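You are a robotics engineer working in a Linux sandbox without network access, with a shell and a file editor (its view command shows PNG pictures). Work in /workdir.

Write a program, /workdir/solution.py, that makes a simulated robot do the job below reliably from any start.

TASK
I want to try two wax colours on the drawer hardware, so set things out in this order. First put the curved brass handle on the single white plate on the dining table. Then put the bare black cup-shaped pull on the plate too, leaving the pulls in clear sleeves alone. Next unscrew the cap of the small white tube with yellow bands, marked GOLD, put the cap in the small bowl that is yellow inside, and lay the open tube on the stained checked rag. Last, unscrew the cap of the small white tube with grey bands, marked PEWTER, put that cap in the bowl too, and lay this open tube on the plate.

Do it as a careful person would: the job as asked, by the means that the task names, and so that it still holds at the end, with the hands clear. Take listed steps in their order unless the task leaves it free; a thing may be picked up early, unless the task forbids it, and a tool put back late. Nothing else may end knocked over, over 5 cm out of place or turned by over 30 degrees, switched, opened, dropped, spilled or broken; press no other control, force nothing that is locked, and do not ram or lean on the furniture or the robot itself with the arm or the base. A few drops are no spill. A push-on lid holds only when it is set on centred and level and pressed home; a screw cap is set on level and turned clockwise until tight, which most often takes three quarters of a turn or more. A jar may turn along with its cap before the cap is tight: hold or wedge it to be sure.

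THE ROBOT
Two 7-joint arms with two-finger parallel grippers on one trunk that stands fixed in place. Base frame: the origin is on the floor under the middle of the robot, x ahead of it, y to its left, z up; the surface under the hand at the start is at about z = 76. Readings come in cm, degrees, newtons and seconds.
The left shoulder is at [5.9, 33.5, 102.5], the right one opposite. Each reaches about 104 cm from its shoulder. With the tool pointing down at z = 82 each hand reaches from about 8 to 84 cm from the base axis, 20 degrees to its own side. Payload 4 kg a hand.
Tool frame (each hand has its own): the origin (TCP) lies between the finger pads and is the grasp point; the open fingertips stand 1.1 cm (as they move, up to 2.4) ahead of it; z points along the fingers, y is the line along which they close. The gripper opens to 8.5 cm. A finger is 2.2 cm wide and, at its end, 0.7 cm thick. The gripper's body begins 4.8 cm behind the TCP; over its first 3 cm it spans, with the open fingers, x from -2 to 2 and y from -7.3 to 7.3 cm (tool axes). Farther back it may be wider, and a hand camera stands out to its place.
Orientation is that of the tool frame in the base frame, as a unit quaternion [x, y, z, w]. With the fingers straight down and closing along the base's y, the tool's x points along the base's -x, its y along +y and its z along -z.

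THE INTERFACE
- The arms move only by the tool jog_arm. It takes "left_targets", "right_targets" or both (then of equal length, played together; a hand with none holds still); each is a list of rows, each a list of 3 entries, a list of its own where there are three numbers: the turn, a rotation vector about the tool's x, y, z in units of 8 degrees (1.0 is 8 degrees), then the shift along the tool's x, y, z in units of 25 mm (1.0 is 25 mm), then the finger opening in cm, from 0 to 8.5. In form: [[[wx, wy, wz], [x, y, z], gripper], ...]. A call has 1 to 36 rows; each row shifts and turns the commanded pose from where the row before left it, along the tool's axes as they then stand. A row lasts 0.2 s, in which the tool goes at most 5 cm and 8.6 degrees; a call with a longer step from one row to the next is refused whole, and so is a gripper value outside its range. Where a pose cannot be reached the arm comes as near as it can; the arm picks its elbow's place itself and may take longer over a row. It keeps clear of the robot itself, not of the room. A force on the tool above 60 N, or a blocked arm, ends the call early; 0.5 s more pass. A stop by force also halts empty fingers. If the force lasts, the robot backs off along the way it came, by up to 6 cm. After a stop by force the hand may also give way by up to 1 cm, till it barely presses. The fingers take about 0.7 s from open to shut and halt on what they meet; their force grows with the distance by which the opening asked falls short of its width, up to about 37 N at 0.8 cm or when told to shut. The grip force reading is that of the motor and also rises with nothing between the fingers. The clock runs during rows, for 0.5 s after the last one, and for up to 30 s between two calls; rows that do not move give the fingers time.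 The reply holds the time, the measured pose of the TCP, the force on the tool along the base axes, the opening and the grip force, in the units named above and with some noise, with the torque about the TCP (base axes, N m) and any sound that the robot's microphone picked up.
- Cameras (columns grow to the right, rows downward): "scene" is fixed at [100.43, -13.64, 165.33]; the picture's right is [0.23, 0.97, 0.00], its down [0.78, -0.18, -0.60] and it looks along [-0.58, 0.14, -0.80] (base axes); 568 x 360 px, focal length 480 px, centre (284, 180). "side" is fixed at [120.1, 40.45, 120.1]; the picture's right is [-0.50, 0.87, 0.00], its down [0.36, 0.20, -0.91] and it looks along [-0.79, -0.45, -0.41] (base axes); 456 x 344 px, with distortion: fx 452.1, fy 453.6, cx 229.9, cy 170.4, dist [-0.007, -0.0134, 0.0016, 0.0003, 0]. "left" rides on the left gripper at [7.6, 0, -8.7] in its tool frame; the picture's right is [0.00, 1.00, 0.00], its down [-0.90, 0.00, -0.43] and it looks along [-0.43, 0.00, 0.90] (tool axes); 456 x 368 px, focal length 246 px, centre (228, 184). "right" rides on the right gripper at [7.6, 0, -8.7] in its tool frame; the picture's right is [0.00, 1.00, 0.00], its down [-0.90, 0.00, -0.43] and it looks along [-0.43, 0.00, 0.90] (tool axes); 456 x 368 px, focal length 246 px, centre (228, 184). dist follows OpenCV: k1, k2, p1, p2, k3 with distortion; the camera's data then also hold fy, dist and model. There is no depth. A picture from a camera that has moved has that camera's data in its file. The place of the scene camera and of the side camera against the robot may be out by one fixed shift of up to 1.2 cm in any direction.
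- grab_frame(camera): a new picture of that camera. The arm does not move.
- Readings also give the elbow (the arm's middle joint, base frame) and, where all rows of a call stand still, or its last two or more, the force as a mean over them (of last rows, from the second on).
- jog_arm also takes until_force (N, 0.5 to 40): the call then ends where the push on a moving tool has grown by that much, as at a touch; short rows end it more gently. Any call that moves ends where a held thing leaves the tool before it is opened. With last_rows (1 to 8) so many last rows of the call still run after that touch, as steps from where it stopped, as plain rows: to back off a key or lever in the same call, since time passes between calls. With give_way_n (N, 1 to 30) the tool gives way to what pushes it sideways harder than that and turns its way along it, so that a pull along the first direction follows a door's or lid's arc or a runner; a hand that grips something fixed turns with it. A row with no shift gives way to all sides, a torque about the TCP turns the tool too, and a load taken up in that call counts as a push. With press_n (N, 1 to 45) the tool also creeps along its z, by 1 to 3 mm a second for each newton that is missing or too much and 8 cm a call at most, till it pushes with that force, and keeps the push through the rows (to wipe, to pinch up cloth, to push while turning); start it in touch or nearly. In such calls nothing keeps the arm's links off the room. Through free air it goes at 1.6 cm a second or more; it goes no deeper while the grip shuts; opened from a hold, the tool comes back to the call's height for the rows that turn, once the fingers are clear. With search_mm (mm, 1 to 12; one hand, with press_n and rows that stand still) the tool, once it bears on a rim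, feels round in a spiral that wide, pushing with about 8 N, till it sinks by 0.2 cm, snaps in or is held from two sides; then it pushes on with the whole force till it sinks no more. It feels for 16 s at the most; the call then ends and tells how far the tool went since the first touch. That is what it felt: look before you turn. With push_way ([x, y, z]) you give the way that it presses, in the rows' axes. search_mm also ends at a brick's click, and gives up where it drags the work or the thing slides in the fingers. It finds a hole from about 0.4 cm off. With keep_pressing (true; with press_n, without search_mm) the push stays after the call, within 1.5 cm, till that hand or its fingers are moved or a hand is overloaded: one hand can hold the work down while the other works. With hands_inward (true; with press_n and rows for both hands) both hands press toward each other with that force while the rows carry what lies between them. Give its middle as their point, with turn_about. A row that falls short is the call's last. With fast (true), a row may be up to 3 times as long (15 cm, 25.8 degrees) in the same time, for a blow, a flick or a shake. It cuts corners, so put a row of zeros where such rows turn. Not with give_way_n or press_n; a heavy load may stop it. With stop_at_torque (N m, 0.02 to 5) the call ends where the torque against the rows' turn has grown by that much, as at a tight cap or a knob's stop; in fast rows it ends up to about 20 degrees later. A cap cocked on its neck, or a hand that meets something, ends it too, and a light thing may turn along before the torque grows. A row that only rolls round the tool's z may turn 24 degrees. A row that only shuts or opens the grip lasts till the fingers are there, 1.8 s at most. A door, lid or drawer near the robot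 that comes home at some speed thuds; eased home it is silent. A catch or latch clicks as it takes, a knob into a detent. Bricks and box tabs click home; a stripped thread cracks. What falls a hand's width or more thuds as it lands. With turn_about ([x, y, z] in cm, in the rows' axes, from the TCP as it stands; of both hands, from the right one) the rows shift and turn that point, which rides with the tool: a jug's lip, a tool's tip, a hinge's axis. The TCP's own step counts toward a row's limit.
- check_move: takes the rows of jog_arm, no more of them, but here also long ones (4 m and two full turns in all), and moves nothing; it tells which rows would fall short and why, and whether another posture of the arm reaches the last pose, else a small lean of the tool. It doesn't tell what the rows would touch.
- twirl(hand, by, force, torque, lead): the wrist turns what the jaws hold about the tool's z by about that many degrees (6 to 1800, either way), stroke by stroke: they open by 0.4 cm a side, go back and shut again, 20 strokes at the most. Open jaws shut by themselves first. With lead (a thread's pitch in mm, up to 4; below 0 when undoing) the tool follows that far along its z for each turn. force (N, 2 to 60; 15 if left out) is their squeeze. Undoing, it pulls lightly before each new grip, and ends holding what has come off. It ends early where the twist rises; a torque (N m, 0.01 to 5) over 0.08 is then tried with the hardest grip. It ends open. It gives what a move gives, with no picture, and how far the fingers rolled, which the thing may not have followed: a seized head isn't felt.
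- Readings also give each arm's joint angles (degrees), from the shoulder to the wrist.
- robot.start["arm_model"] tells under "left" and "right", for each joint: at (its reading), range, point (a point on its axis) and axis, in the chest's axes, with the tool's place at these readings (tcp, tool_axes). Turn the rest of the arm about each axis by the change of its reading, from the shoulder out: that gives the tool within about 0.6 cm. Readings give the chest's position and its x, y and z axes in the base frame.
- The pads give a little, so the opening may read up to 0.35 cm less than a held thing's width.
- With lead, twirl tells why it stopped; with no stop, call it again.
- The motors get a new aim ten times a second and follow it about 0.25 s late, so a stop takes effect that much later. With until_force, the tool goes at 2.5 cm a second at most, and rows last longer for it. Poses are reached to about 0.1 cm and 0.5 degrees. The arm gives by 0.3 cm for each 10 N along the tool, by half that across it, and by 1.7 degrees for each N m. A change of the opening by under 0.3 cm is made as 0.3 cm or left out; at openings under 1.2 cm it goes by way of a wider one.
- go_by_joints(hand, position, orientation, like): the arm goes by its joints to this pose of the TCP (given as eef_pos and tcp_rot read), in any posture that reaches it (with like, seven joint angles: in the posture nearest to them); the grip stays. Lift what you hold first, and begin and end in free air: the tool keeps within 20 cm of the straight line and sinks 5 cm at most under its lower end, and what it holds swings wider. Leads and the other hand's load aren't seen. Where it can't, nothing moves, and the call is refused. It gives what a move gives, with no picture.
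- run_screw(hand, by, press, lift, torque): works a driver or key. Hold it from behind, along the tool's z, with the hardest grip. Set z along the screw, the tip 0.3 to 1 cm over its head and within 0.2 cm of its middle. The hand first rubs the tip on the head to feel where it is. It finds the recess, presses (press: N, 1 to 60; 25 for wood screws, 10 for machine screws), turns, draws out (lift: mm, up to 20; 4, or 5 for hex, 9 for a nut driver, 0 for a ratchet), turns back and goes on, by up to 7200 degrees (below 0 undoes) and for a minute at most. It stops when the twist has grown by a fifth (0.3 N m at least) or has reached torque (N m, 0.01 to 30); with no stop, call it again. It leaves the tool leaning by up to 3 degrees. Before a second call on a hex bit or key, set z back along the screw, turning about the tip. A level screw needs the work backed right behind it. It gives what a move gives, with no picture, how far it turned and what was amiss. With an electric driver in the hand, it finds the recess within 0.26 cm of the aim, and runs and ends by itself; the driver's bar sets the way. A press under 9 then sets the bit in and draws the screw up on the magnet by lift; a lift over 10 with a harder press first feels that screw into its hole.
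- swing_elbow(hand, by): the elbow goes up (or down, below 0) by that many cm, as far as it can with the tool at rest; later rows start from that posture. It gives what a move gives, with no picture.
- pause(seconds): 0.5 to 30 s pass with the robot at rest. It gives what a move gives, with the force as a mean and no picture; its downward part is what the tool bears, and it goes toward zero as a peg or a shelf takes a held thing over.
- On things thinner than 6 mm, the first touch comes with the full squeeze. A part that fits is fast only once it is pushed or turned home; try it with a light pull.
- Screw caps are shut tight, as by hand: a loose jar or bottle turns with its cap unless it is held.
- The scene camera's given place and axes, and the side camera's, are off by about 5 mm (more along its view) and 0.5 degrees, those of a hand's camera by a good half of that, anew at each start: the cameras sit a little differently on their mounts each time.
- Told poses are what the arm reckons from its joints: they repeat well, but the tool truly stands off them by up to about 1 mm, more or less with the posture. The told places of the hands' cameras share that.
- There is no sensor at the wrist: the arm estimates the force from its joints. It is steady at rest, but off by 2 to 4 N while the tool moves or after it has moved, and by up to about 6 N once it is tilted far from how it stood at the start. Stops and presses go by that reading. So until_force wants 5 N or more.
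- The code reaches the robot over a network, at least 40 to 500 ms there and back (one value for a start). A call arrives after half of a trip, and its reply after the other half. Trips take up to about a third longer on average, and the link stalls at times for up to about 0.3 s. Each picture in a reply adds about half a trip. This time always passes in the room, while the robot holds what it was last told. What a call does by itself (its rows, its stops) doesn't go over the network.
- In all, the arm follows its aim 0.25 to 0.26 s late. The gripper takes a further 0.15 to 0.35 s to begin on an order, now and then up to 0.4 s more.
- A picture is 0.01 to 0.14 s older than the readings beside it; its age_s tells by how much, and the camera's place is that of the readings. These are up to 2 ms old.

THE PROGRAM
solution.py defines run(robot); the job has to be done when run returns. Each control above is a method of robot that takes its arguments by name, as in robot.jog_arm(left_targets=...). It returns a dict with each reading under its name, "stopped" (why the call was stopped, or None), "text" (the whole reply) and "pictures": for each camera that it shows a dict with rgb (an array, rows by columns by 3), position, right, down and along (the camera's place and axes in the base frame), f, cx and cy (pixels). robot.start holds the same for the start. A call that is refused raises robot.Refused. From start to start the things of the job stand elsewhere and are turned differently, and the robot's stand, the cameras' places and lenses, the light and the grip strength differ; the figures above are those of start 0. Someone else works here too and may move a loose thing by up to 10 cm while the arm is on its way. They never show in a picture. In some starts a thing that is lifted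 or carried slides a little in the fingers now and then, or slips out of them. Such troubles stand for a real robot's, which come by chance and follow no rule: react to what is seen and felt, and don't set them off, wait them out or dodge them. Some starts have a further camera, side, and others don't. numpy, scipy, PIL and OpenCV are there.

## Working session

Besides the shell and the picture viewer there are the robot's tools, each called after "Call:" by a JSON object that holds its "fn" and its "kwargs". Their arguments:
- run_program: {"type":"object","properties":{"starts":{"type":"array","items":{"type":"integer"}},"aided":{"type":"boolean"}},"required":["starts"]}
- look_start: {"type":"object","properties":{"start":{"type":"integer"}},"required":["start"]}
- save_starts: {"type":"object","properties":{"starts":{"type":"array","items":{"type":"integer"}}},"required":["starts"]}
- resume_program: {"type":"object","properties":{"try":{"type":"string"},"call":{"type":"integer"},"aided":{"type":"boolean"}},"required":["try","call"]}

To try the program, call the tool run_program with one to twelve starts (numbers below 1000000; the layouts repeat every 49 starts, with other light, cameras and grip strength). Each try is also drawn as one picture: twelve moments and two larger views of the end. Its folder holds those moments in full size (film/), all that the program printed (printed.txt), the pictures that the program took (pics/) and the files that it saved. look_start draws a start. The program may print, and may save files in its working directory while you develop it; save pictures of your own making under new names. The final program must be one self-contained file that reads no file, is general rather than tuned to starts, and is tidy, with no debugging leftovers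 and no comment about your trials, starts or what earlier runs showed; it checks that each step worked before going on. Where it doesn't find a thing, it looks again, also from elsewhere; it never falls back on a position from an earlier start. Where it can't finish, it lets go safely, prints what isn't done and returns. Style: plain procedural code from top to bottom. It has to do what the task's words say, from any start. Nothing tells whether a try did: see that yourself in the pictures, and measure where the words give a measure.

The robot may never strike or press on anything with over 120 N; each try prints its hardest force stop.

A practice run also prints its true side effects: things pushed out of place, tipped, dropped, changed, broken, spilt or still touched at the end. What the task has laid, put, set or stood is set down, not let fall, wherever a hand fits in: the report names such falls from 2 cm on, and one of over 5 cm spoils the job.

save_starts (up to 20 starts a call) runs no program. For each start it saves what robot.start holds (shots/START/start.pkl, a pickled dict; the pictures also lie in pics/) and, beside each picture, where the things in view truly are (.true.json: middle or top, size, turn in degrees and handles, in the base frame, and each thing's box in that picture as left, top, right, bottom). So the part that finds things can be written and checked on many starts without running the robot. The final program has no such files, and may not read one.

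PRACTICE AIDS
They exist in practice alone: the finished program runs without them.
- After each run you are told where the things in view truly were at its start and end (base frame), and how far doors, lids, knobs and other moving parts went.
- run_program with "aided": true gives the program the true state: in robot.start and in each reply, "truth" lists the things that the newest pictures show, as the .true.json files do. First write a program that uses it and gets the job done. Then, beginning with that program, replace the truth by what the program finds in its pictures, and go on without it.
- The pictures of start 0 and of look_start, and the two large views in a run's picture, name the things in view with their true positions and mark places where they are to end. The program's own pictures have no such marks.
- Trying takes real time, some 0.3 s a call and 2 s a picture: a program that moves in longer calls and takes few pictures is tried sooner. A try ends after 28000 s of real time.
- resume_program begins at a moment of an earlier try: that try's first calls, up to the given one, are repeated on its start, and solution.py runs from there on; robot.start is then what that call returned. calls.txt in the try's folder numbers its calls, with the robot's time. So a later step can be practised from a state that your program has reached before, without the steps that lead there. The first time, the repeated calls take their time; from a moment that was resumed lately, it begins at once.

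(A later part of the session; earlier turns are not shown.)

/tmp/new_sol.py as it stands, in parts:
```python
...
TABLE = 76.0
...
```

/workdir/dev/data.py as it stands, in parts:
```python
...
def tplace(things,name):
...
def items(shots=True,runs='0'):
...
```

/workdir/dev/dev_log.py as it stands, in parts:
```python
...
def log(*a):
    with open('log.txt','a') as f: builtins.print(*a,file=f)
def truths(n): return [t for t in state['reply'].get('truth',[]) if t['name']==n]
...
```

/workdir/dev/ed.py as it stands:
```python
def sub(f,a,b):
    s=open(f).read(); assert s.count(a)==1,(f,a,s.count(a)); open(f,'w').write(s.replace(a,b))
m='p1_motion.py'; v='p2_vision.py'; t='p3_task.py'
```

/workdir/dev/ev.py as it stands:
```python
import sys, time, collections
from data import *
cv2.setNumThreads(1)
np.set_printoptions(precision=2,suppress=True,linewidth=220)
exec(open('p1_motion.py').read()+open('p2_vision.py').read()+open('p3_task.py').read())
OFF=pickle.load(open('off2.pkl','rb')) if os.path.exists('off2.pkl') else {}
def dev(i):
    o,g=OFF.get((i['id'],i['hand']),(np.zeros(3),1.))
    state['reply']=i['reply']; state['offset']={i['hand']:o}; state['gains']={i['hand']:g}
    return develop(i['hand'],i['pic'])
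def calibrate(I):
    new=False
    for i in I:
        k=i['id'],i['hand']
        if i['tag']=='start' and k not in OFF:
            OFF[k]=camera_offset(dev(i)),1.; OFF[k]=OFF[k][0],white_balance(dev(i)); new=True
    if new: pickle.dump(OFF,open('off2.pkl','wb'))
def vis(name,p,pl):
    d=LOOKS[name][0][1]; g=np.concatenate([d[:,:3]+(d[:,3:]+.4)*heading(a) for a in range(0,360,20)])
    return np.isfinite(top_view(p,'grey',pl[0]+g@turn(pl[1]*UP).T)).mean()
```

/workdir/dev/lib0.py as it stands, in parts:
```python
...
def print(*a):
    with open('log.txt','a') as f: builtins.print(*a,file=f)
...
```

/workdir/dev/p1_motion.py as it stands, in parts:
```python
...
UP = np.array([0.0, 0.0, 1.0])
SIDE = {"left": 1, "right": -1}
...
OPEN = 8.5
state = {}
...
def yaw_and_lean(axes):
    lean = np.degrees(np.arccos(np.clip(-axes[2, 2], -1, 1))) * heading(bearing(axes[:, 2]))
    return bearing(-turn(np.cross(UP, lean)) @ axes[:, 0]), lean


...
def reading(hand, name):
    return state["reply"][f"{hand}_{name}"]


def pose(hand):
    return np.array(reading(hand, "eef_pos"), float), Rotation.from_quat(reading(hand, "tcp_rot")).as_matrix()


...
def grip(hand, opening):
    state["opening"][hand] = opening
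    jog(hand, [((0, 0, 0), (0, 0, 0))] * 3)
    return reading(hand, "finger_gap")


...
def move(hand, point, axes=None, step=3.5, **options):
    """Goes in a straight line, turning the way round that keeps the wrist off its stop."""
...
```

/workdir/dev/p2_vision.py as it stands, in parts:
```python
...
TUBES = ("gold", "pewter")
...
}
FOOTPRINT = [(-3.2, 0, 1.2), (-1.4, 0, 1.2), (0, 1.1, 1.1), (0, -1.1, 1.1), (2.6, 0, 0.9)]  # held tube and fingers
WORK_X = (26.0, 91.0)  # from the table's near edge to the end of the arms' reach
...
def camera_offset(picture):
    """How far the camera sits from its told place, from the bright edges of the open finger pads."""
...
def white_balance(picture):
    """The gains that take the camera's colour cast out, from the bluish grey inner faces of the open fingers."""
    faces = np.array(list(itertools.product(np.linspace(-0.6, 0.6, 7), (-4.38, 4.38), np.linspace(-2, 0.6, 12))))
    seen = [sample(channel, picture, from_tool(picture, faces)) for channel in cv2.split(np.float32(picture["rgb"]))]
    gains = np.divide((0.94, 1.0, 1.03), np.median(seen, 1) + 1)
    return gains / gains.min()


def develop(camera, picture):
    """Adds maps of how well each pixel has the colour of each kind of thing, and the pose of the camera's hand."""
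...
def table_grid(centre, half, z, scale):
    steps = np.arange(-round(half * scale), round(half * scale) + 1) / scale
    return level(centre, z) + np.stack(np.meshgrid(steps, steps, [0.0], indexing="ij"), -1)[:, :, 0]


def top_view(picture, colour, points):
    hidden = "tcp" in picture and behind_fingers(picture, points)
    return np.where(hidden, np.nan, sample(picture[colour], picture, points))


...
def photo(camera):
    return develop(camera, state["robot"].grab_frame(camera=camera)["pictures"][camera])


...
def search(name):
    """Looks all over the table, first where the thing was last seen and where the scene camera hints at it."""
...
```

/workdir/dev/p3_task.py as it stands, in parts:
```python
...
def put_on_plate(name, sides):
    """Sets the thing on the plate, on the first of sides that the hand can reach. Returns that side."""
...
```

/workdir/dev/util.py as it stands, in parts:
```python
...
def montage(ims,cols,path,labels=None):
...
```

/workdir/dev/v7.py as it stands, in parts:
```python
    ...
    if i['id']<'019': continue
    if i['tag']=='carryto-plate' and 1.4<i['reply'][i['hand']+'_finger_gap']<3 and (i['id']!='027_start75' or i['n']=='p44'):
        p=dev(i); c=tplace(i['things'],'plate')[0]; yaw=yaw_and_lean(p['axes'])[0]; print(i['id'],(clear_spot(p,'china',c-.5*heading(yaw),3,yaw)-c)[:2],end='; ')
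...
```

View /workdir/view/a.png

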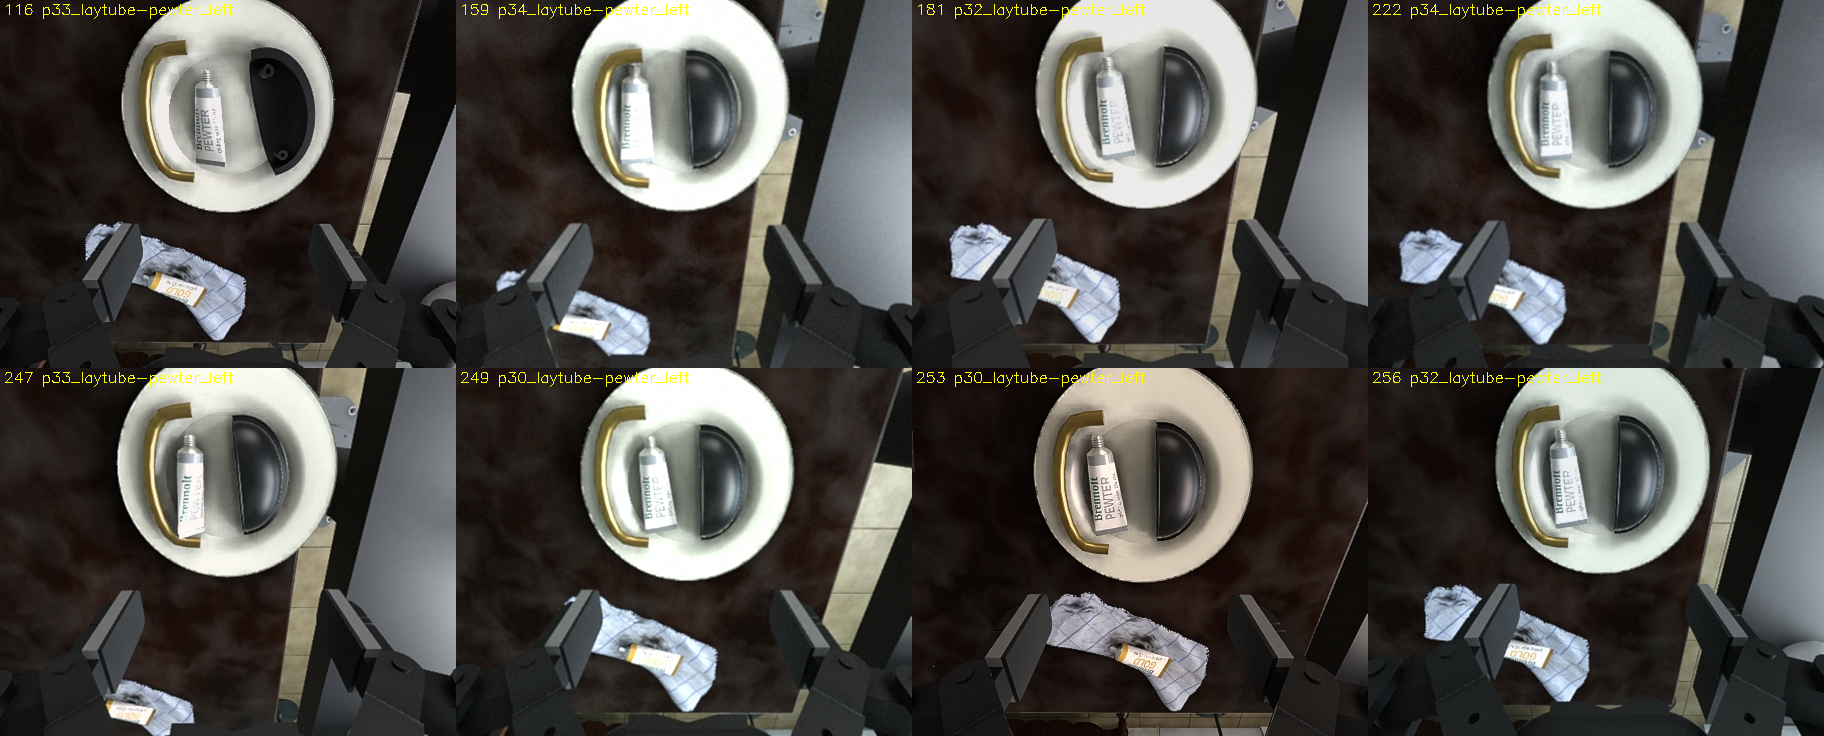

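```bash
cd /workdir/dev; export OMP_NUM_THREADS=1; grep -h "CLEAR_SPOT china" ../runs/03[46]*/log.txt | tr '\n' ' ' | sed 's/CLEAR_SPOT china//g'; cat > ev18.py <<'EOF'
from ev import *
I=items(shots=False,runs='036'); calibrate(I)
ims=[];names=[]
for id in sorted({i['id'] for i in I})[1:7]:
    i=[i for i in I if i['id']==id and i['tag']=='carryto-plate'][-1]
    p=dev(i); pl=tplace(i['things'],'plate')
    pts=table_grid(pl[0],9,TABLE+.5,15)
    ims+=[np.uint8(np.nan_to_num(top_view(p,'grey',pts)))[...,None].repeat(3,2),np.uint8(255*np.clip(np.nan_to_num(top_view(p,'china',pts)),0,1))[...,None].repeat(3,2)]; names+=[id,'']
montage(ims,4,'/workdir/view/a.png',names)
EOF
python ev18.py
```

```text
 [2. 0. 0.]  [ 2.6 -0.2  0. ]  [2. 0. 0.]  [2. 0. 0.]  [2.2 0.  0. ]  [ 2.  -0.2  0. ]  [ 2.  -0.8  0. ]  [2.6 0.  0. ]  [2.2 0.  0. ]  [2.6 0.  0. ]  [2. 0. 0.]  [ 2.2 -0.6  0. ]  [0. 0. 0.]  [2.6 0.  0. ]  [1.8 0.  0. ]  [2. 0. 0.]  [2.6 0.6 0. ]  [2. 0. 0.]  [2. 0. 0.]  [2. 0. 0.] 
```

View /workdir/view/a.png

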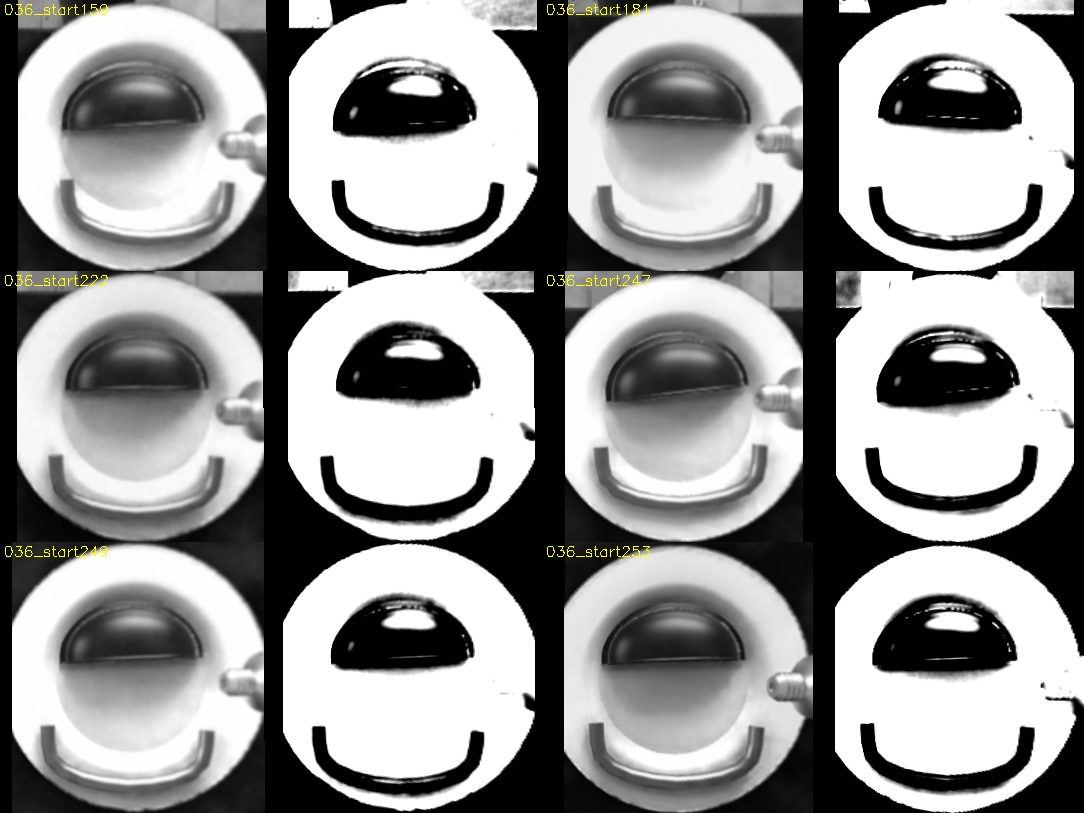

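```bash
cd /workdir/dev; python - <<'EOF'
from ed import *
sub(v,'(0, 1.1, 1.1), (0, -1.1, 1.1)','(0, 0.9, 0.9), (0, -0.9, 0.9)')
EOF
cat p1_motion.py p2_vision.py p3_task.py > ../solution.py; cd ..; python -m py_compile solution.py; awk 'length>120' solution.py; grep -nE "truth|open\(|pickle|log\(|print" solution.py; python -m pyflakes solution.py 2>&1 | head; wc -l solution.py; grep -n "#" solution.py
```

```text
314:    redness = cv2.GaussianBlur(np.log((red + 10) / ((green + blue) / 2 + 10)), (0, 0), 1.0)
463:    change = np.nan_to_num(np.log((top_view(after, "grey", points) + 10) / (top_view(before, "grey", points) + 10)))
916:        print(f"Stopped: {trouble}. Not done: {', '.join(to_do)}.")
922:        print(f"The hands are not clear: {trouble}.")
python3.13: No module named pyflakes
922 solution.py
10:CARRY = TABLE + 8.5  # TCP height at which the fingers clear everything on the table
11:OVERLOOK = 13  # from this far above the table, a hand that holds something sees the whole plate past it
24:# ---------------------------------------------------------------- geometry
89:# ---------------------------------------------------------------- moving
217:# ---------------------------------------------------------------- seeing
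237:# The ways in which each thing can look: a colour map, a shape made of discs (x, y, height, radius), the width of the
238:# bands compared along its outline, and the least contrast between them and share of them in view that count as seen.
253:FOOTPRINT = [(-3.2, 0, 1.2), (-1.4, 0, 1.2), (0, 0.9, 0.9), (0, -0.9, 0.9), (2.6, 0, 0.9)]  # held tube and fingers
254:WORK_X = (26.0, 91.0)  # from the table's near edge to the end of the arms' reach
255:MIDDLE = np.array([48.0, -9.0, TABLE])  # both hands reach here with ease
430:        return name == ("gold" if known_at("gold", centre) else "pewter")  # glare can wash yellow bands out
530:# ---------------------------------------------------------------- picking up and setting down
532:# Where a thing can be pinched: (place in its own frame, direction of its length there, cost).
610:            point = point + 0.6 * UP  # keeps the cloth out of the pinch
648:        if touched and pose(hand)[0][2] > point[2] + 1.2:  # an early touch may be only the force reading's error
682:# ---------------------------------------------------------------- the handle and the pull
729:# ---------------------------------------------------------------- the tubes
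731:HOLDING = orientation(80, -33 * heading(80))  # the left hand, holding a tube out with its cap raised
732:TURNING = orientation(-100, 50 * heading(80)) @ turn([0, 0, 90])  # the right hand, in line with that tube
882:# ---------------------------------------------------------------- the job
```

Call:
{"fn": "run_program", "kwargs": {"starts": [159,247]}}

```text
start 159: the program ran to its end; ended at 175 s after 109 calls; force stops 0; side effects: none; picture: runs/037_start159/film.png
truly, at the start (base frame, cm): curved brass handle middle [50.2, 10.6, 76.5], turned 3.0 degrees; tea plate middle [30.6, 0.7, 77.0], turned -175.0 degrees; cup pull middle [59.5, 21.7, 77.1], turned 32.0 degrees; gold wax tube middle [46.6, -8.6, 76.7], turned 110.0 degrees; small bowl middle [34.9, -44.2, 78.3], turned -88.0 degrees; checked rag middle [42.9, 28.0, 76.3], its own corners [[37.8, 36.7, 76.8], [35.5, 26.0, 76.3], [52.8, 20.3, 76.1], [53.7, 24.9, 76.6]], 100% lying open; pewter wax tube middle [45.3, -19.0, 76.7], turned 120.0 degrees; tube cap middle [48.5, -17.1, 77.2], turned 120.0 degrees; tube cap middle [50.1, -7.3, 77.2], turned 110.0 degrees; pull sleeve middle [61.9, -19.3, 77.0], its own corners [[65.4, -11.6, 76.8], [56.2, -12.8, 76.4], [59.2, -27.1, 77.0], [67.3, -25.7, 77.0]], 92% lying open; wrapped cup pull middle [62.2, -20.4, 77.2], turned 100.0 degrees; pull sleeve middle [62.7, -1.8, 77.0], its own corners [[55.8, -6.7, 76.9], [64.4, -10.3, 76.4], [69.0, 3.6, 77.0], [61.2, 6.4, 77.0]], 93% lying open; wrapped cup pull middle [63.0, -0.7, 77.2], turned -110.0 degrees; empty sleeve middle [56.0, -37.8, 76.1], its own corners [[52.7, -46.2, 76.2], [61.9, -44.5, 76.3], [59.2, -29.8, 76.1], [50.2, -31.4, 76.3]], 100% lying open; pull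 sleeve middle [73.2, -35.0, 77.0], its own corners [[65.3, -32.2, 76.8], [67.3, -41.4, 76.4], [81.3, -37.1, 77.0], [79.2, -29.2, 77.1]], 92% lying open; wrapped cup pull middle [74.3, -34.7, 77.2], turned -165.0 degrees
truly, at the end (base frame, cm): curved brass handle middle [35.5, 1.0, 78.1], turned -90.0 degrees; tea plate middle [30.6, 0.7, 77.0], turned -175.0 degrees; cup pull middle [57.7, 29.3, 76.8], turned -4.0 degrees; gold wax tube middle [46.6, -8.6, 76.7], turned 110.0 degrees; small bowl middle [34.9, -44.2, 78.3], turned -88.0 degrees; checked rag middle [42.9, 28.0, 76.3], its own corners [[37.8, 36.7, 76.8], [35.5, 26.0, 76.3], [52.8, 20.3, 76.1], [53.7, 24.9, 76.6]], 100% lying open; pewter wax tube middle [45.3, -19.0, 76.7], turned 120.0 degrees; empty sleeve middle [56.0, -37.8, 76.1], its own corners [[52.7, -46.2, 76.2], [61.9, -44.5, 76.3], [59.2, -29.8, 76.1], [50.2, -31.4, 76.3]], 100% lying open; tube cap middle [48.5, -17.1, 77.2], turned 120.0 degrees; wrapped cup pull middle [62.2, -20.4, 77.2], turned 100.0 degrees; pull sleeve middle [61.9, -19.3, 77.0], its own corners [[65.4, -11.6, 76.8], [56.2, -12.8, 76.4], [59.2, -27.1, 77.0], [67.3, -25.7, 77.0]], 92% lying open; tube cap middle [50.1, -7.3, 77.2], turned 110.0 degrees; pull sleeve middle [73.2, -35.0, 77.0], its own corners [[65.3, -32.2, 76.8], [67.3, -41.4, 76.4], [81.3, -37.1, 77.0], [79.2, -29.2, 77.1]], 92% lying open; wrapped cup pull middle [74.3, -34.7, 77.2], turned -165.0 degrees; cross screwdriver middle [60.0, -70.0, 77.5], turned -80.0 degrees
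Stopped: could not pick up the pull. Not done: pull on the plate, GOLD cap in the bowl, open GOLD tube on the rag, PEWTER cap in the bowl, open PEWTER tube on the plate.

start 247: the program ran to its end; ended at 403 s after 170 calls; force stops 0; side effects: none; picture: runs/037_start247/film.png
truly, at the start (base frame, cm): curved brass handle middle [63.5, 23.2, 76.5], turned 171.0 degrees; tea plate middle [30.0, -8.4, 77.0], turned 89.0 degrees; cup pull middle [68.5, 9.5, 77.1], turned -98.0 degrees; gold wax tube middle [46.6, -13.6, 76.7], turned 110.0 degrees; small bowl middle [30.6, -58.1, 78.3], turned -52.0 degrees; checked rag middle [42.9, 23.0, 76.3], its own corners [[37.8, 31.7, 76.8], [35.5, 21.0, 76.3], [52.8, 15.3, 76.1], [53.7, 19.9, 76.6]], 100% lying open; pewter wax tube middle [45.3, -24.0, 76.7], turned 120.0 degrees; tube cap middle [48.5, -22.1, 77.2], turned 120.0 degrees; tube cap middle [50.1, -12.3, 77.2], turned 110.0 degrees; pull sleeve middle [61.9, -24.3, 77.0], its own corners [[65.4, -16.6, 76.8], [56.2, -17.8, 76.4], [59.2, -32.1, 77.0], [67.3, -30.7, 77.0]], 92% lying open; wrapped cup pull middle [62.2, -25.4, 77.2], turned 100.0 degrees; pull sleeve middle [62.7, -6.8, 77.0], its own corners [[55.8, -11.7, 76.9], [64.4, -15.3, 76.4], [69.0, -1.4, 77.0], [61.2, 1.4, 77.0]], 93% lying open; empty sleeve middle [56.0, -42.8, 76.1], its own corners [[52.7, -51.2, 76.2], [61.9, -49.5, 76.3], [59.2, -34.8, 76.1], [50.2, -36.4, 76.3]], 100% lying open; machine screw middle [75.2, 9.5, 76.4], turned 37.0 degrees; wrapped cup pull middle [63.0, -5.7, 77.2], turned -110.0 degrees; machine screw middle [75.8, 9.2, 76.4], turned -142.0 degrees
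truly, at the end (base frame, cm): curved brass handle middle [34.5, -8.4, 78.0], turned -90.0 degrees; tea plate middle [30.0, -8.4, 77.0], turned 89.0 degrees; cup pull middle [26.9, -8.5, 77.6], turned 91.0 degrees; gold wax tube middle [43.8, 22.0, 76.9], turned -122.0 degrees; small bowl middle [30.6, -58.1, 78.3], turned -52.0 degrees; checked rag middle [42.9, 23.0, 76.3], its own corners [[37.8, 31.6, 76.9], [35.5, 21.0, 76.3], [52.7, 15.3, 76.1], [53.7, 19.8, 76.8]], 100% lying open; pewter wax tube middle [32.5, -9.1, 77.2], turned 175.0 degrees; empty sleeve middle [56.0, -42.8, 76.1], its own corners [[52.7, -51.2, 76.2], [61.9, -49.5, 76.3], [59.2, -34.8, 76.1], [50.2, -36.4, 76.3]], 100% lying open; wrapped cup pull middle [62.2, -25.4, 77.2], turned 100.0 degrees; pull sleeve middle [61.9, -24.3, 77.0], its own corners [[65.4, -16.6, 76.8], [56.2, -17.8, 76.4], [59.2, -32.1, 77.0], [67.3, -30.7, 77.0]], 92% lying open; tube cap middle [31.8, -57.9, 77.4], turned -167.0 degrees; tube cap middle [29.3, -58.5, 77.4], turned -165.0 degrees; pull sleeve middle [73.2, -40.0, 77.0], its own corners [[65.3, -37.2, 76.8], [67.3, -46.4, 76.4], [81.3, -42.1, 77.0], [79.2, -34.2, 77.1]], 92% lying open; wrapped cup pull middle [74.3, -39.7, 77.2], turned -165.0 degrees; pull sleeve middle [62.7, -6.8, 77.0], its own corners [[55.8, -11.7, 76.9], [64.4, -15.3, 76.4], [69.0, -1.4, 77.0], [61.2, 1.4, 77.0]], 93% lying open; machine screw middle [69.7, -58.1, 76.3], turned -20.0 degrees
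```

```bash
cd /workdir/runs/037_start159; ls pics | grep png | tr '\n' ' '; sed -n 28,70p calls.txt | tr '\n' ';'; cd /workdir/dev; python - <<'EOF'
from util import *
fs=sorted(glob.glob('/workdir/runs/037_start159/pics/*_left.png'))[-12:]
ims=[cv2.resize(cv2.imread(f)[...,::-1],(380,307),interpolation=cv2.INTER_AREA) for f in fs]
montage(ims,4,'/workdir/view/a.png',[os.path.basename(f) for f in fs])
EOF
```

```text
000_left.png 000_right.png 000_scene.png 000_side.png 001_scene.png 003_right.png 004_scene.png 009_left.png 010_scene.png 012_left.png 015_left.png 024_left.png 034_left.png 036_left.png 050_left.png 053_left.png 054_scene.png 056_left.png 066_left.png 069_left.png 070_scene.png 072_left.png 082_left.png 092_left.png 102_left.png 111_left.png 112_scene.png 114_left.png 123_left.png 28 54.0 s jog_arm;29 54.2 s grab_frame;30 56.0 s jog_arm;31 57.5 s jog_arm;32 59.6 s jog_arm;33 61.5 s jog_arm;34 63.7 s jog_arm;35 65.0 s jog_arm;36 66.7 s jog_arm;37 68.3 s jog_arm;38 69.2 s jog_arm;39 70.8 s jog_arm;40 71.0 s grab_frame;41 72.7 s jog_arm;42 72.9 s grab_frame;43 74.3 s grab_frame;44 77.1 s jog_arm;45 77.3 s grab_frame;46 80.0 s jog_arm;47 81.5 s jog_arm;48 83.8 s jog_arm;49 85.4 s jog_arm;50 86.4 s jog_arm;51 87.7 s jog_arm;52 89.3 s jog_arm;53 89.5 s grab_frame;54 92.2 s jog_arm;55 92.3 s grab_frame;56 94.0 s grab_frame;57 96.8 s jog_arm;58 96.9 s grab_frame;59 99.7 s jog_arm;60 101.1 s jog_arm;61 103.2 s jog_arm;62 105.1 s jog_arm;63 106.2 s jog_arm;64 107.5 s jog_arm;65 109.1 s jog_arm;66 109.3 s grab_frame;67 110.9 s jog_arm;68 112.4 s jog_arm;69 114.5 s jog_arm;70 116.3 s jog_arm;
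```

View /workdir/view/a.png

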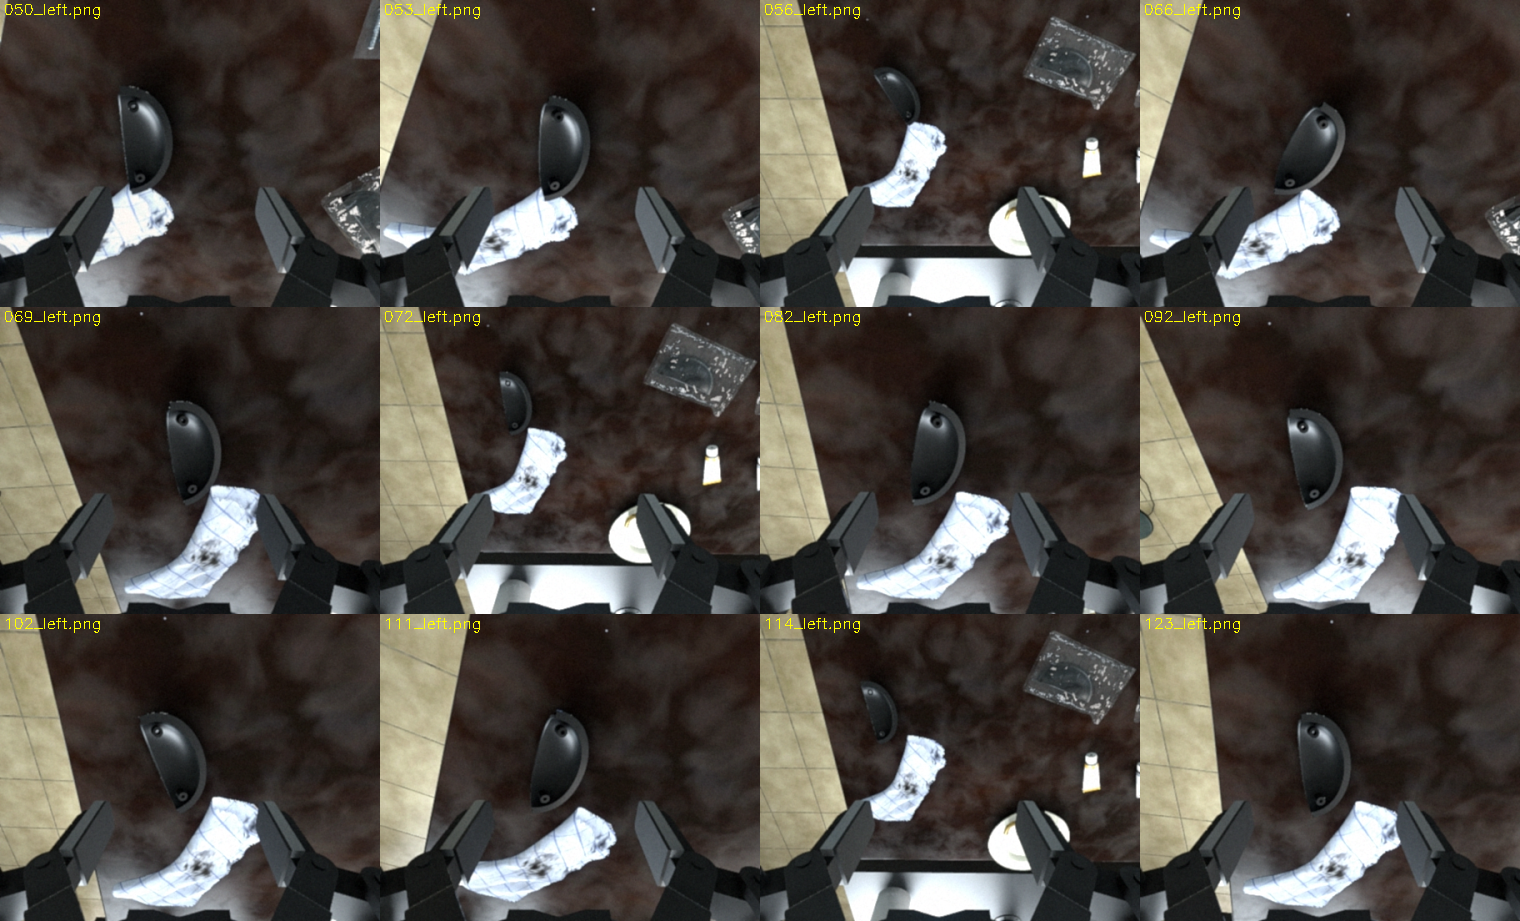

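```bash
cd /workdir/dev; head -4 ../runs/036_start159/log.txt; grep "SEARCH rag" ../runs/036_start159/log.txt; awk '/pickup-pull/{c=1} c' ../runs/036_start159/log.txt | grep -v SIGHT | head -11 | cut -c1-150
cat > t_resume.py <<'EOF'


def run(robot):
    state.update(robot=robot, reply=robot.start, places={}, offset={}, gains={},
                 opening={hand: OPEN for hand in SIDE}, strokes={name: 0 for name in TUBES})
    for hand in SIDE:
        grip(hand, OPEN)
        pic=robot.grab_frame(camera=hand)['pictures'][hand]
        state["offset"][hand] = camera_offset(develop(hand, pic))
        state["gains"][hand] = white_balance(develop(hand, pic))
    state['first_pictures']=[]
    state['n']=10
    state['places']={'plate':(np.array([30.6,.7,76]),0),'pull':(np.array([59.5,21.7,76]),122),'rag':(np.array([43.1,26.6,76]),148)}
    put_on_plate("pull", [180 + angle for angle in (0, 8, -8, 16, -16)])
EOF
cat p1_motion.py p2_vision.py p3_task.py dev_log.py t_resume.py > ../solution.py
```

```text
CAMERA_OFFSET [0.1  0.23 0.08]
WHITE_BALANCE [1.   1.   1.02]
CAMERA_OFFSET [-0.25 -0.05  0.3 ]
WHITE_BALANCE [1.03 1.01 1.  ]
SEARCH rag (array([44.3, 25.7, 76. ]), np.int64(150))
PIC 16 pickup-pull left
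SEE pull (array([59.68, 21.96]), 120) true ([59.5, 21.7, 77.1], 32.0, 0)
   56.0 l 1 [59.62 21.97 85.49] -150 [0. 0.] g 5.6 5.63 0.0 F [0.4, 0.2, 0.5] q [ -9.  57. -35.] e 134 
   57.5 l 4 [59.7  21.97 81.92] -150 [0. 0.] g 5.6 5.63 0.0 F [0.2, 0.3, 0.7] q [-10.  53. -34.] e 132 
   59.6 l 7 [59.67 21.94 78.46] -150 [ 0. -0.] g 5.6 5.63 0.0 F [0.2, 2.1, 1.0] q [-12.  49. -32.] e 130 
   61.5 l 3 [59.85 22.03 79.32] -150 [0. 0.] g 0.0 3.01 22.1 F [-0.5, 2.3, 12.5] q [-12.  50. -33.] e 131 
   64.3 l 3 [59.95 22.01 79.73] -150 [0. 0.] g 3.61 3.6 0.0 F [1.1, 0.6, 1.2] q [-12.  50. -33.] e 131 
   65.7 l 5 [59.7  21.9  78.65] -150 [ 0. -0.] g 3.61 3.73 6.9 F [1.2, 1.1, 2.1] q [-12.  49. -32.] e 130 STOP stopped in row 4 (left hand): the force
   67.0 l 3 [59.6  21.92 78.49] -150 [-0.  0.] g 0.0 1.12 22.9 F [1.2, 0.9, 0.5] q [-12.  49. -33.] e 130 STOP stopped in row 1 (left hand): the held 
   68.7 l 5 [59.7  21.92 85.04] -150 [-0.  0.] g 0.0 1.12 22.6 F [0.5, -2.1, -0.3] q [-10.  57. -34.] e 133 
   71.8 l 12 [28.93 -2.64 88.99] -115 [0. 0.] g 0.0 1.08 22.8 F [1.1, -1.3, 0.3] q [ -12.   51. -110.] e 140 
```

Call:
{"fn": "resume_program", "kwargs": {"try": "037_start159", "call": 39, "aided": true}}

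```text
start 159: the program ran to its end; ended at 122 s after 31 calls; force stops 0; side effects: none; picture: runs/038_start159/film.png
truly, at the start (base frame, cm): curved brass handle middle [50.2, 10.6, 76.5], turned 3.0 degrees; tea plate middle [30.6, 0.7, 77.0], turned -175.0 degrees; cup pull middle [59.5, 21.7, 77.1], turned 32.0 degrees; gold wax tube middle [46.6, -8.6, 76.7], turned 110.0 degrees; small bowl middle [34.9, -44.2, 78.3], turned -88.0 degrees; checked rag middle [42.9, 28.0, 76.3], its own corners [[37.8, 36.7, 76.8], [35.5, 26.0, 76.3], [52.8, 20.3, 76.1], [53.7, 24.9, 76.6]], 100% lying open; pewter wax tube middle [45.3, -19.0, 76.7], turned 120.0 degrees; tube cap middle [48.5, -17.1, 77.2], turned 120.0 degrees; tube cap middle [50.1, -7.3, 77.2], turned 110.0 degrees; pull sleeve middle [61.9, -19.3, 77.0], its own corners [[65.4, -11.6, 76.8], [56.2, -12.8, 76.4], [59.2, -27.1, 77.0], [67.3, -25.7, 77.0]], 92% lying open; wrapped cup pull middle [62.2, -20.4, 77.2], turned 100.0 degrees; pull sleeve middle [62.7, -1.8, 77.0], its own corners [[55.8, -6.7, 76.9], [64.4, -10.3, 76.4], [69.0, 3.6, 77.0], [61.2, 6.4, 77.0]], 93% lying open; wrapped cup pull middle [63.0, -0.7, 77.2], turned -110.0 degrees; empty sleeve middle [56.0, -37.8, 76.1], its own corners [[52.7, -46.2, 76.2], [61.9, -44.5, 76.3], [59.2, -29.8, 76.1], [50.2, -31.4, 76.3]], 100% lying open; pull sleeve middle [73.2, -35.0, 77.0], its own corners [[65.3, -32.2, 76.8], [67.3, -41.4, 76.4], [81.3, -37.1, 77.0], [79.2, -29.2, 77.1]], 92% lying open; wrapped cup pull middle [74.3, -34.7, 77.2], turned -165.0 degrees
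truly, at the end (base frame, cm): curved brass handle middle [35.5, 1.0, 78.1], turned -90.0 degrees; tea plate middle [30.6, 0.7, 77.0], turned -175.0 degrees; cup pull middle [27.0, 1.0, 78.7], turned -94.0 degrees; gold wax tube middle [46.6, -8.6, 76.7], turned 110.0 degrees; small bowl middle [34.9, -44.2, 78.3], turned -88.0 degrees; checked rag middle [42.9, 28.0, 76.3], its own corners [[37.8, 36.7, 76.8], [35.5, 26.0, 76.3], [52.8, 20.3, 76.1], [53.7, 24.9, 76.6]], 100% lying open; pewter wax tube middle [45.3, -19.0, 76.7], turned 120.0 degrees; tube cap middle [50.1, -7.3, 77.2], turned 110.0 degrees; empty sleeve middle [56.0, -37.8, 76.1], its own corners [[52.7, -46.2, 76.2], [61.9, -44.5, 76.3], [59.2, -29.8, 76.1], [50.2, -31.4, 76.3]], 100% lying open; tube cap middle [48.5, -17.1, 77.2], turned 120.0 degrees; wrapped cup pull middle [62.2, -20.4, 77.2], turned 100.0 degrees; pull sleeve middle [61.9, -19.3, 77.0], its own corners [[65.4, -11.6, 76.8], [56.2, -12.8, 76.4], [59.2, -27.1, 77.0], [67.3, -25.7, 77.0]], 92% lying open; wrapped cup pull middle [63.0, -0.7, 77.2], turned -110.0 degrees; pull sleeve middle [62.7, -1.8, 77.0], its own corners [[55.8, -6.7, 76.9], [64.4, -10.3, 76.4], [69.0, 3.6, 77.0], [61.2, 6.4, 77.0]], 93% lying open; pull sleeve middle [73.2, -35.0, 77.0], its own corners [[65.3, -32.2, 76.8], [67.3, -41.4, 76.4], [81.3, -37.1, 77.0], [79.2, -29.2, 77.1]], 92% lying open; wrapped cup pull middle [74.3, -34.7, 77.2], turned -165.0 degrees
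```

```bash
cd /workdir/runs; grep -v SIGHT 038_start159/log.txt | sed -n '7,34p' | cut -c1-110; ls -a 037_start159 | head -20
```

```text
   76.4 l 1 [59.45 21.66 85.44] -148 [-0. -0.] g 8.5 8.51 0.0 F [2.1, 1.6, -0.4] q [-11.  57. -36.] e 133 
PIC 11 pickup-pull left
SEE pull None true ([58.5, 25.4, 76.8], 29.0, 159)
PIC 12 search-pull scene
   81.7 l 5 [ 56.34  17.99 101.96] -180 [-0. -0.] g 8.5 8.51 0.1 F [0.5, 0.9, 0.5] q [ -3.  80. -14.] e 138 
PIC 13 search-pull left
SEE pull (array([59.4, 25.1]), 304) true ([58.5, 25.4, 76.8], 29.0, 159)
SEARCH pull (array([59.4, 25.1, 76. ]), np.int64(304))
   84.9 l 6 [59.53 25.16 85.52] -146 [-0.  0.] g 8.5 8.51 0.0 F [2.3, 1.0, 2.2] q [-10.  57. -34.] e 134 
PIC 14 pickup-pull left
SEE pull None true ([58.5, 25.4, 76.8], 29.0, 159)
PIC 15 search-pull scene
   89.6 l 6 [ 56.16  17.99 101.98] 180 [0. 0.] g 8.5 8.51 0.0 F [1.6, 2.1, 1.5] q [ -2.  79. -14.] e 139 
PIC 16 search-pull left
SEE pull (array([59.4, 25.1]), 304) true ([58.5, 25.4, 76.8], 29.0, 159)
SEARCH pull (array([59.4, 25.1, 76. ]), np.int64(304))
   93.5 l 6 [59.35 25.02 85.53] -146 [0. 0.] g 5.6 5.63 0.1 F [0.3, 0.8, 1.8] q [-10.  56. -35.] e 134 
   95.0 l 4 [59.37 25.11 81.99] -146 [-0. -0.] g 5.6 5.63 0.2 F [-0.7, 1.2, 2.0] q [-10.  53. -34.] e 132 
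   97.2 l 8 [59.37 25.09 78.43] -146 [-0.  0.] g 5.6 5.63 0.3 F [-0.7, 0.5, 0.7] q [-11.  48. -34.] e 131 
   99.7 l 3 [59.38 25.09 78.52] -146 [ 0. -0.] g 0.0 1.08 22.3 F [-0.6, 2.0, -0.2] q [-11.  47. -33.] e 131 
  101.4 l 5 [59.43 25.19 84.91] -146 [-0.  0.] g 0.0 1.08 22.6 F [0.7, 0.3, -1.1] q [-10.  56. -35.] e 134 
  104.5 l 12 [28.88  4.26 89.14] 115 [-0. -0.] g 0.0 1.08 22.6 F [-1.2, 1.8, -0.2] q [ 8. 46.  6.] e 142 
PIC 17 carryto-plate left
SEE plate (array([30.3,  0.3]), 0) true ([30.6, 0.7, 77.0], -175.0, 0)
  107.5 l 6 [26.58  0.37 84.47] 90 [-25.  -0.] g 0.0 1.08 23.3 F [-1.0, 0.9, 0.8] q [-1. 59. 40.] e 134 
  109.4 l 6 [26.45  0.28 81.65] 90 [-25.  -0.] g 0.0 1.08 22.9 F [0.6, 0.1, 1.8] q [-0. 55. 41.] e 133 
  112.3 l 10 [26.56  0.31 79.18] 90 [-25.   0.] g 0.0 1.08 22.8 F [0.6, 0.6, -0.1] q [ 1. 52. 41.] e 131 STOP 
  113.2 l 1 [26.46  0.3  79.28] 90 [-25.   0.] g 0.0 1.08 23.2 F [0.6, -0.6, -0.1] q [ 1. 52. 41.] e 131 
.
..
calls.txt
film
film.png
pics
printed.txt
solution.py
```

```bash
cd /workdir/dev; sed -n 70,109p ../runs/037_start159/calls.txt | sed 's/jog_arm/j/;s/grab_frame/PIC/' | tr '\n' ';'; python - <<'EOF'
s=open('t_resume.py').read()
s=s[:s.index('    for hand in SIDE:')]+'''    state['offset']={'left':np.array([.1,.23,.08]),'right':np.array([-.25,-.05,.3])}
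    state['gains']={'left':np.array([1,1,1.02]),'right':np.array([1.03,1.01,1])}
    state['first_pictures']=[]
    state['n']=10
    state['places']={'plate':(np.array([30.6,.7,76]),0),'pull':(np.array([58.5,25.4,76]),300),'rag':(np.array([44.3,25.7,76]),150)}
    log(pose('left')[0],yaw_and_lean(pose('left')[1]),reading('left','finger_gap'))
    def T(): photo('left'); log('TRUE',*[(t['centre'],t['yaw'],t['tilt'],t['size'],t['foot_top_z']) for t in truths('cup pull')])
    grip('left',5.6); T()
    for g in (4.6,4.0,3.4,2.8,2.2,1.6,0):
        grip('left',g); T()
    for k in range(3):
        move('left',pose('left')[0]+UP); T()
'''
open('t_resume2.py','w').write(s)
EOF
cat p1_motion.py p2_vision.py p3_task.py dev_log.py t_resume2.py > ../solution.py
```

```text
70 116.3 s j;71 117.3 s j;72 118.6 s j;73 120.2 s j;74 120.3 s PIC;75 122.3 s j;76 123.8 s j;77 126.0 s j;78 128.2 s j;79 129.2 s j;80 130.4 s j;81 132.0 s j;82 132.2 s PIC;83 133.9 s j;84 135.4 s j;85 137.7 s j;86 140.1 s j;87 141.1 s j;88 142.4 s j;89 144.0 s j;90 144.2 s PIC;91 145.8 s PIC;92 148.6 s j;93 148.8 s PIC;94 151.8 s j;95 153.2 s j;96 155.5 s j;97 157.2 s j;98 158.2 s j;99 159.5 s j;100 161.1 s j;101 161.3 s PIC;102 162.8 s j;103 164.3 s j;104 166.6 s j;105 168.8 s j;106 169.7 s j;107 171.0 s j;108 173.2 s j;109 174.8 s j;
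```

Call:
{"fn": "resume_program", "kwargs": {"try": "037_start159", "call": 48, "aided": true}}

```text
start 159: the program ran to its end; ended at 102 s after 23 calls; force stops 0; side effects: cup pull was let fall 2 cm into its place; picture: runs/039_start159/film.png
truly, at the start (base frame, cm): curved brass handle middle [50.2, 10.6, 76.5], turned 3.0 degrees; tea plate middle [30.6, 0.7, 77.0], turned -175.0 degrees; cup pull middle [59.5, 21.7, 77.1], turned 32.0 degrees; gold wax tube middle [46.6, -8.6, 76.7], turned 110.0 degrees; small bowl middle [34.9, -44.2, 78.3], turned -88.0 degrees; checked rag middle [42.9, 28.0, 76.3], its own corners [[37.8, 36.7, 76.8], [35.5, 26.0, 76.3], [52.8, 20.3, 76.1], [53.7, 24.9, 76.6]], 100% lying open; pewter wax tube middle [45.3, -19.0, 76.7], turned 120.0 degrees; tube cap middle [48.5, -17.1, 77.2], turned 120.0 degrees; tube cap middle [50.1, -7.3, 77.2], turned 110.0 degrees; pull sleeve middle [61.9, -19.3, 77.0], its own corners [[65.4, -11.6, 76.8], [56.2, -12.8, 76.4], [59.2, -27.1, 77.0], [67.3, -25.7, 77.0]], 92% lying open; wrapped cup pull middle [62.2, -20.4, 77.2], turned 100.0 degrees; pull sleeve middle [62.7, -1.8, 77.0], its own corners [[55.8, -6.7, 76.9], [64.4, -10.3, 76.4], [69.0, 3.6, 77.0], [61.2, 6.4, 77.0]], 93% lying open; wrapped cup pull middle [63.0, -0.7, 77.2], turned -110.0 degrees; empty sleeve middle [56.0, -37.8, 76.1], its own corners [[52.7, -46.2, 76.2], [61.9, -44.5, 76.3], [59.2, -29.8, 76.1], [50.2, -31.4, 76.3]], 100% lying open; pull sleeve middle [73.2, -35.0, 77.0], its own corners [[65.3, -32.2, 76.8], [67.3, -41.4, 76.4], [81.3, -37.1, 77.0], [79.2, -29.2, 77.1]], 92% lying open; wrapped cup pull middle [74.3, -34.7, 77.2], turned -165.0 degrees
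truly, at the end (base frame, cm): curved brass handle middle [35.5, 1.0, 78.1], turned -90.0 degrees; tea plate middle [30.6, 0.7, 77.0], turned -175.0 degrees; cup pull middle [56.9, 26.4, 76.8], turned 21.0 degrees; gold wax tube middle [46.6, -8.6, 76.7], turned 110.0 degrees; small bowl middle [34.9, -44.2, 78.3], turned -88.0 degrees; checked rag middle [42.9, 28.0, 76.3], its own corners [[37.8, 36.7, 76.8], [35.5, 26.0, 76.3], [52.8, 20.3, 76.1], [53.7, 24.9, 76.6]], 100% lying open; pewter wax tube middle [45.3, -19.0, 76.7], turned 120.0 degrees; machine screw middle [75.2, 14.5, 76.4], turned 37.0 degrees; machine screw middle [75.8, 14.2, 76.4], turned -142.0 degrees; screw bag middle [75.8, 14.1, 76.4], its own corners [[79.0, 13.6, 76.2], [77.1, 17.1, 76.2], [72.8, 14.5, 76.5], [74.4, 11.4, 76.5]], 98% lying open; wrapped cup pull middle [63.0, -0.7, 77.2], turned -110.0 degrees; pull sleeve middle [62.7, -1.8, 77.0], its own corners [[55.8, -6.7, 76.9], [64.4, -10.3, 76.4], [69.0, 3.6, 77.0], [61.2, 6.4, 77.0]], 93% lying open; empty sleeve middle [56.0, -37.8, 76.1], its own corners [[52.7, -46.2, 76.2], [61.9, -44.5, 76.3], [59.2, -29.8, 76.1], [50.2, -31.4, 76.3]], 100% lying open; tube cap middle [48.5, -17.1, 77.2], turned 120.0 degrees; tube cap middle [50.1, -7.3, 77.2], turned 110.0 degrees; torn blister card middle [90.1, 9.0, 77.5], turned 155.0 degrees
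```

```bash
cd /workdir/runs; grep -v PIC 039_start159/log.txt | cut -c1-100
```

```text
[59.02 25.51 78.47] (np.float64(-147.95178068485015), array([0.02, 0.36, 0.  ])) 5.63
   85.0 l 3 [59.02 25.5  78.52] -148 [0. 0.] g 5.6 5.63 0.1 F [1.9, -0.5, 0.9] q [-11.  47. -32.] e 
TRUE ([58.5, 25.4, 76.8], 29.0, 159, [9.6, 4.0, 2.3], [74.8, 78.7])
   87.1 l 3 [59.02 25.5  78.51] -148 [0. 0.] g 4.6 4.64 0.0 F [1.8, -0.3, 0.8] q [-11.  47. -32.] e 
TRUE ([58.6, 25.4, 76.8], 31.0, 159, [9.6, 4.0, 2.3], [74.8, 78.7])
   89.1 l 3 [59.   25.52 78.56] -148 [0. 0.] g 4.0 4.45 14.7 F [1.7, -0.3, 1.2] q [-11.  47. -32.] e
TRUE ([58.6, 25.3, 76.8], 31.0, 160, [9.6, 4.0, 2.3], [74.8, 78.7])
   90.8 l 3 [59.03 25.5  78.72] -148 [0. 0.] g 3.4 4.36 19.3 F [1.7, -0.2, 3.4] q [-11.  47. -32.] e
TRUE ([58.6, 25.3, 76.8], 31.0, 162, [9.6, 4.0, 2.3], [75.0, 78.7])
   92.4 l 3 [59.03 25.5  78.72] -148 [0. 0.] g 2.8 4.36 19.7 F [1.7, 0.0, 3.3] q [-11.  47. -32.] e 
TRUE ([58.6, 25.3, 76.8], 31.0, 162, [9.6, 4.0, 2.3], [75.0, 78.7])
   94.1 l 3 [59.03 25.49 78.72] -148 [0. 0.] g 2.2 4.36 19.6 F [1.7, -0.2, 3.4] q [-11.  47. -32.] e
TRUE ([58.6, 25.3, 76.8], 31.0, 162, [9.6, 4.0, 2.3], [75.0, 78.7])
   95.8 l 3 [59.03 25.49 78.72] -148 [0. 0.] g 1.6 4.36 19.8 F [1.7, -0.2, 3.2] q [-11.  47. -32.] e
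TRUE ([58.6, 25.3, 76.8], 31.0, 162, [9.6, 4.0, 2.3], [75.0, 78.7])
   97.4 l 3 [59.03 25.49 78.72] -148 [0. 0.] g 0 4.36 19.7 F [2.0, -0.3, 3.3] q [-11.  47. -32.] e 1
TRUE ([58.6, 25.3, 76.8], 31.0, 162, [9.6, 4.0, 2.3], [75.0, 78.7])
   98.7 l 1 [59.02 25.46 79.51] -148 [0. 0.] g 0 3.37 1.4 F [0.0, 0.6, 0.6] q [-11.  48. -32.] e 132
   99.6 l 1 [59.   25.46 79.73] -148 [0. 0.] g 0 0.0 18.6 F [0.3, 0.5, 0.3] q [-11.  48. -32.] e 132
TRUE ([57.0, 26.3, 76.8], 22.0, 152, [9.6, 4.0, 2.3], [74.6, 78.9])
  100.9 l 1 [59.01 25.45 80.76] -148 [0. 0.] g 0 0.0 17.8 F [0.1, 1.0, -0.1] q [-11.  50. -32.] e 13
TRUE ([56.9, 26.4, 76.8], 21.0, 159, [9.6, 4.0, 2.3], [74.8, 78.7])
  102.1 l 1 [58.96 25.49 81.72] -148 [0. 0.] g 0 0.0 18.3 F [1.0, 2.0, -0.8] q [-10.  51. -32.] e 13
TRUE ([56.9, 26.4, 76.8], 21.0, 159, [9.6, 4.0, 2.3], [74.8, 78.7])
```

```bash
cd /workdir/runs; python - <<'EOF'
import glob,re,collections
D=collections.defaultdict(list)
for f in sorted(glob.glob('0[23]*/log.txt')):
    if int(f[:3])<26 or int(f[:3]) in(32,33,38,39): continue
    L=open(f).read().split('\n')
    k=[i for i,l in enumerate(L) if 'pickup-pull' in l]
    if not k: continue
    g=[]
    for l in L[k[0]:]:
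        m=re.search(r'g 0.0 ([\d.]+) ([\d.]+)',l)
        if m: g.append(m.group(1)); F=m.group(2)
        if g and l.startswith('PIC'): break
    if g: D[int(f.split('start')[1].split('/')[0])].append('>'.join(g)+('(%d)'%float(F)))
bad={s:v for s,v in D.items() if any(float(x.split('>')[-1].split('(')[0])<.95 for x in v)}
print(len(D),sum(map(len,D.values())))
for s,v in sorted(bad.items()): print(s,v)
EOF
```

```text
47 65
116 ['2.53>0.0>0.0(24)', '2.48>0.0>0.0(22)']
159 ['3.01>1.37>0.4>0.4(20)', '3.01>1.12>1.12>1.08(22)']
168 ['1.08>0.0>0.0(24)']
172 ['0.0>0.0(35)']
181 ['1.11>0.0>0.0(22)', '1.08>1.08>1.08(27)', '1.11>0.39>0.0>0.0(20)', '1.08>1.11>1.11(27)']
209 ['1.09>1.09(26)', '0.0>0.0(19)']
222 ['3.09>3.13>0.41>0.41>0.41(18)', '1.12>1.12>1.12(22)', '3.03>1.12>1.12>1.12(22)']
```

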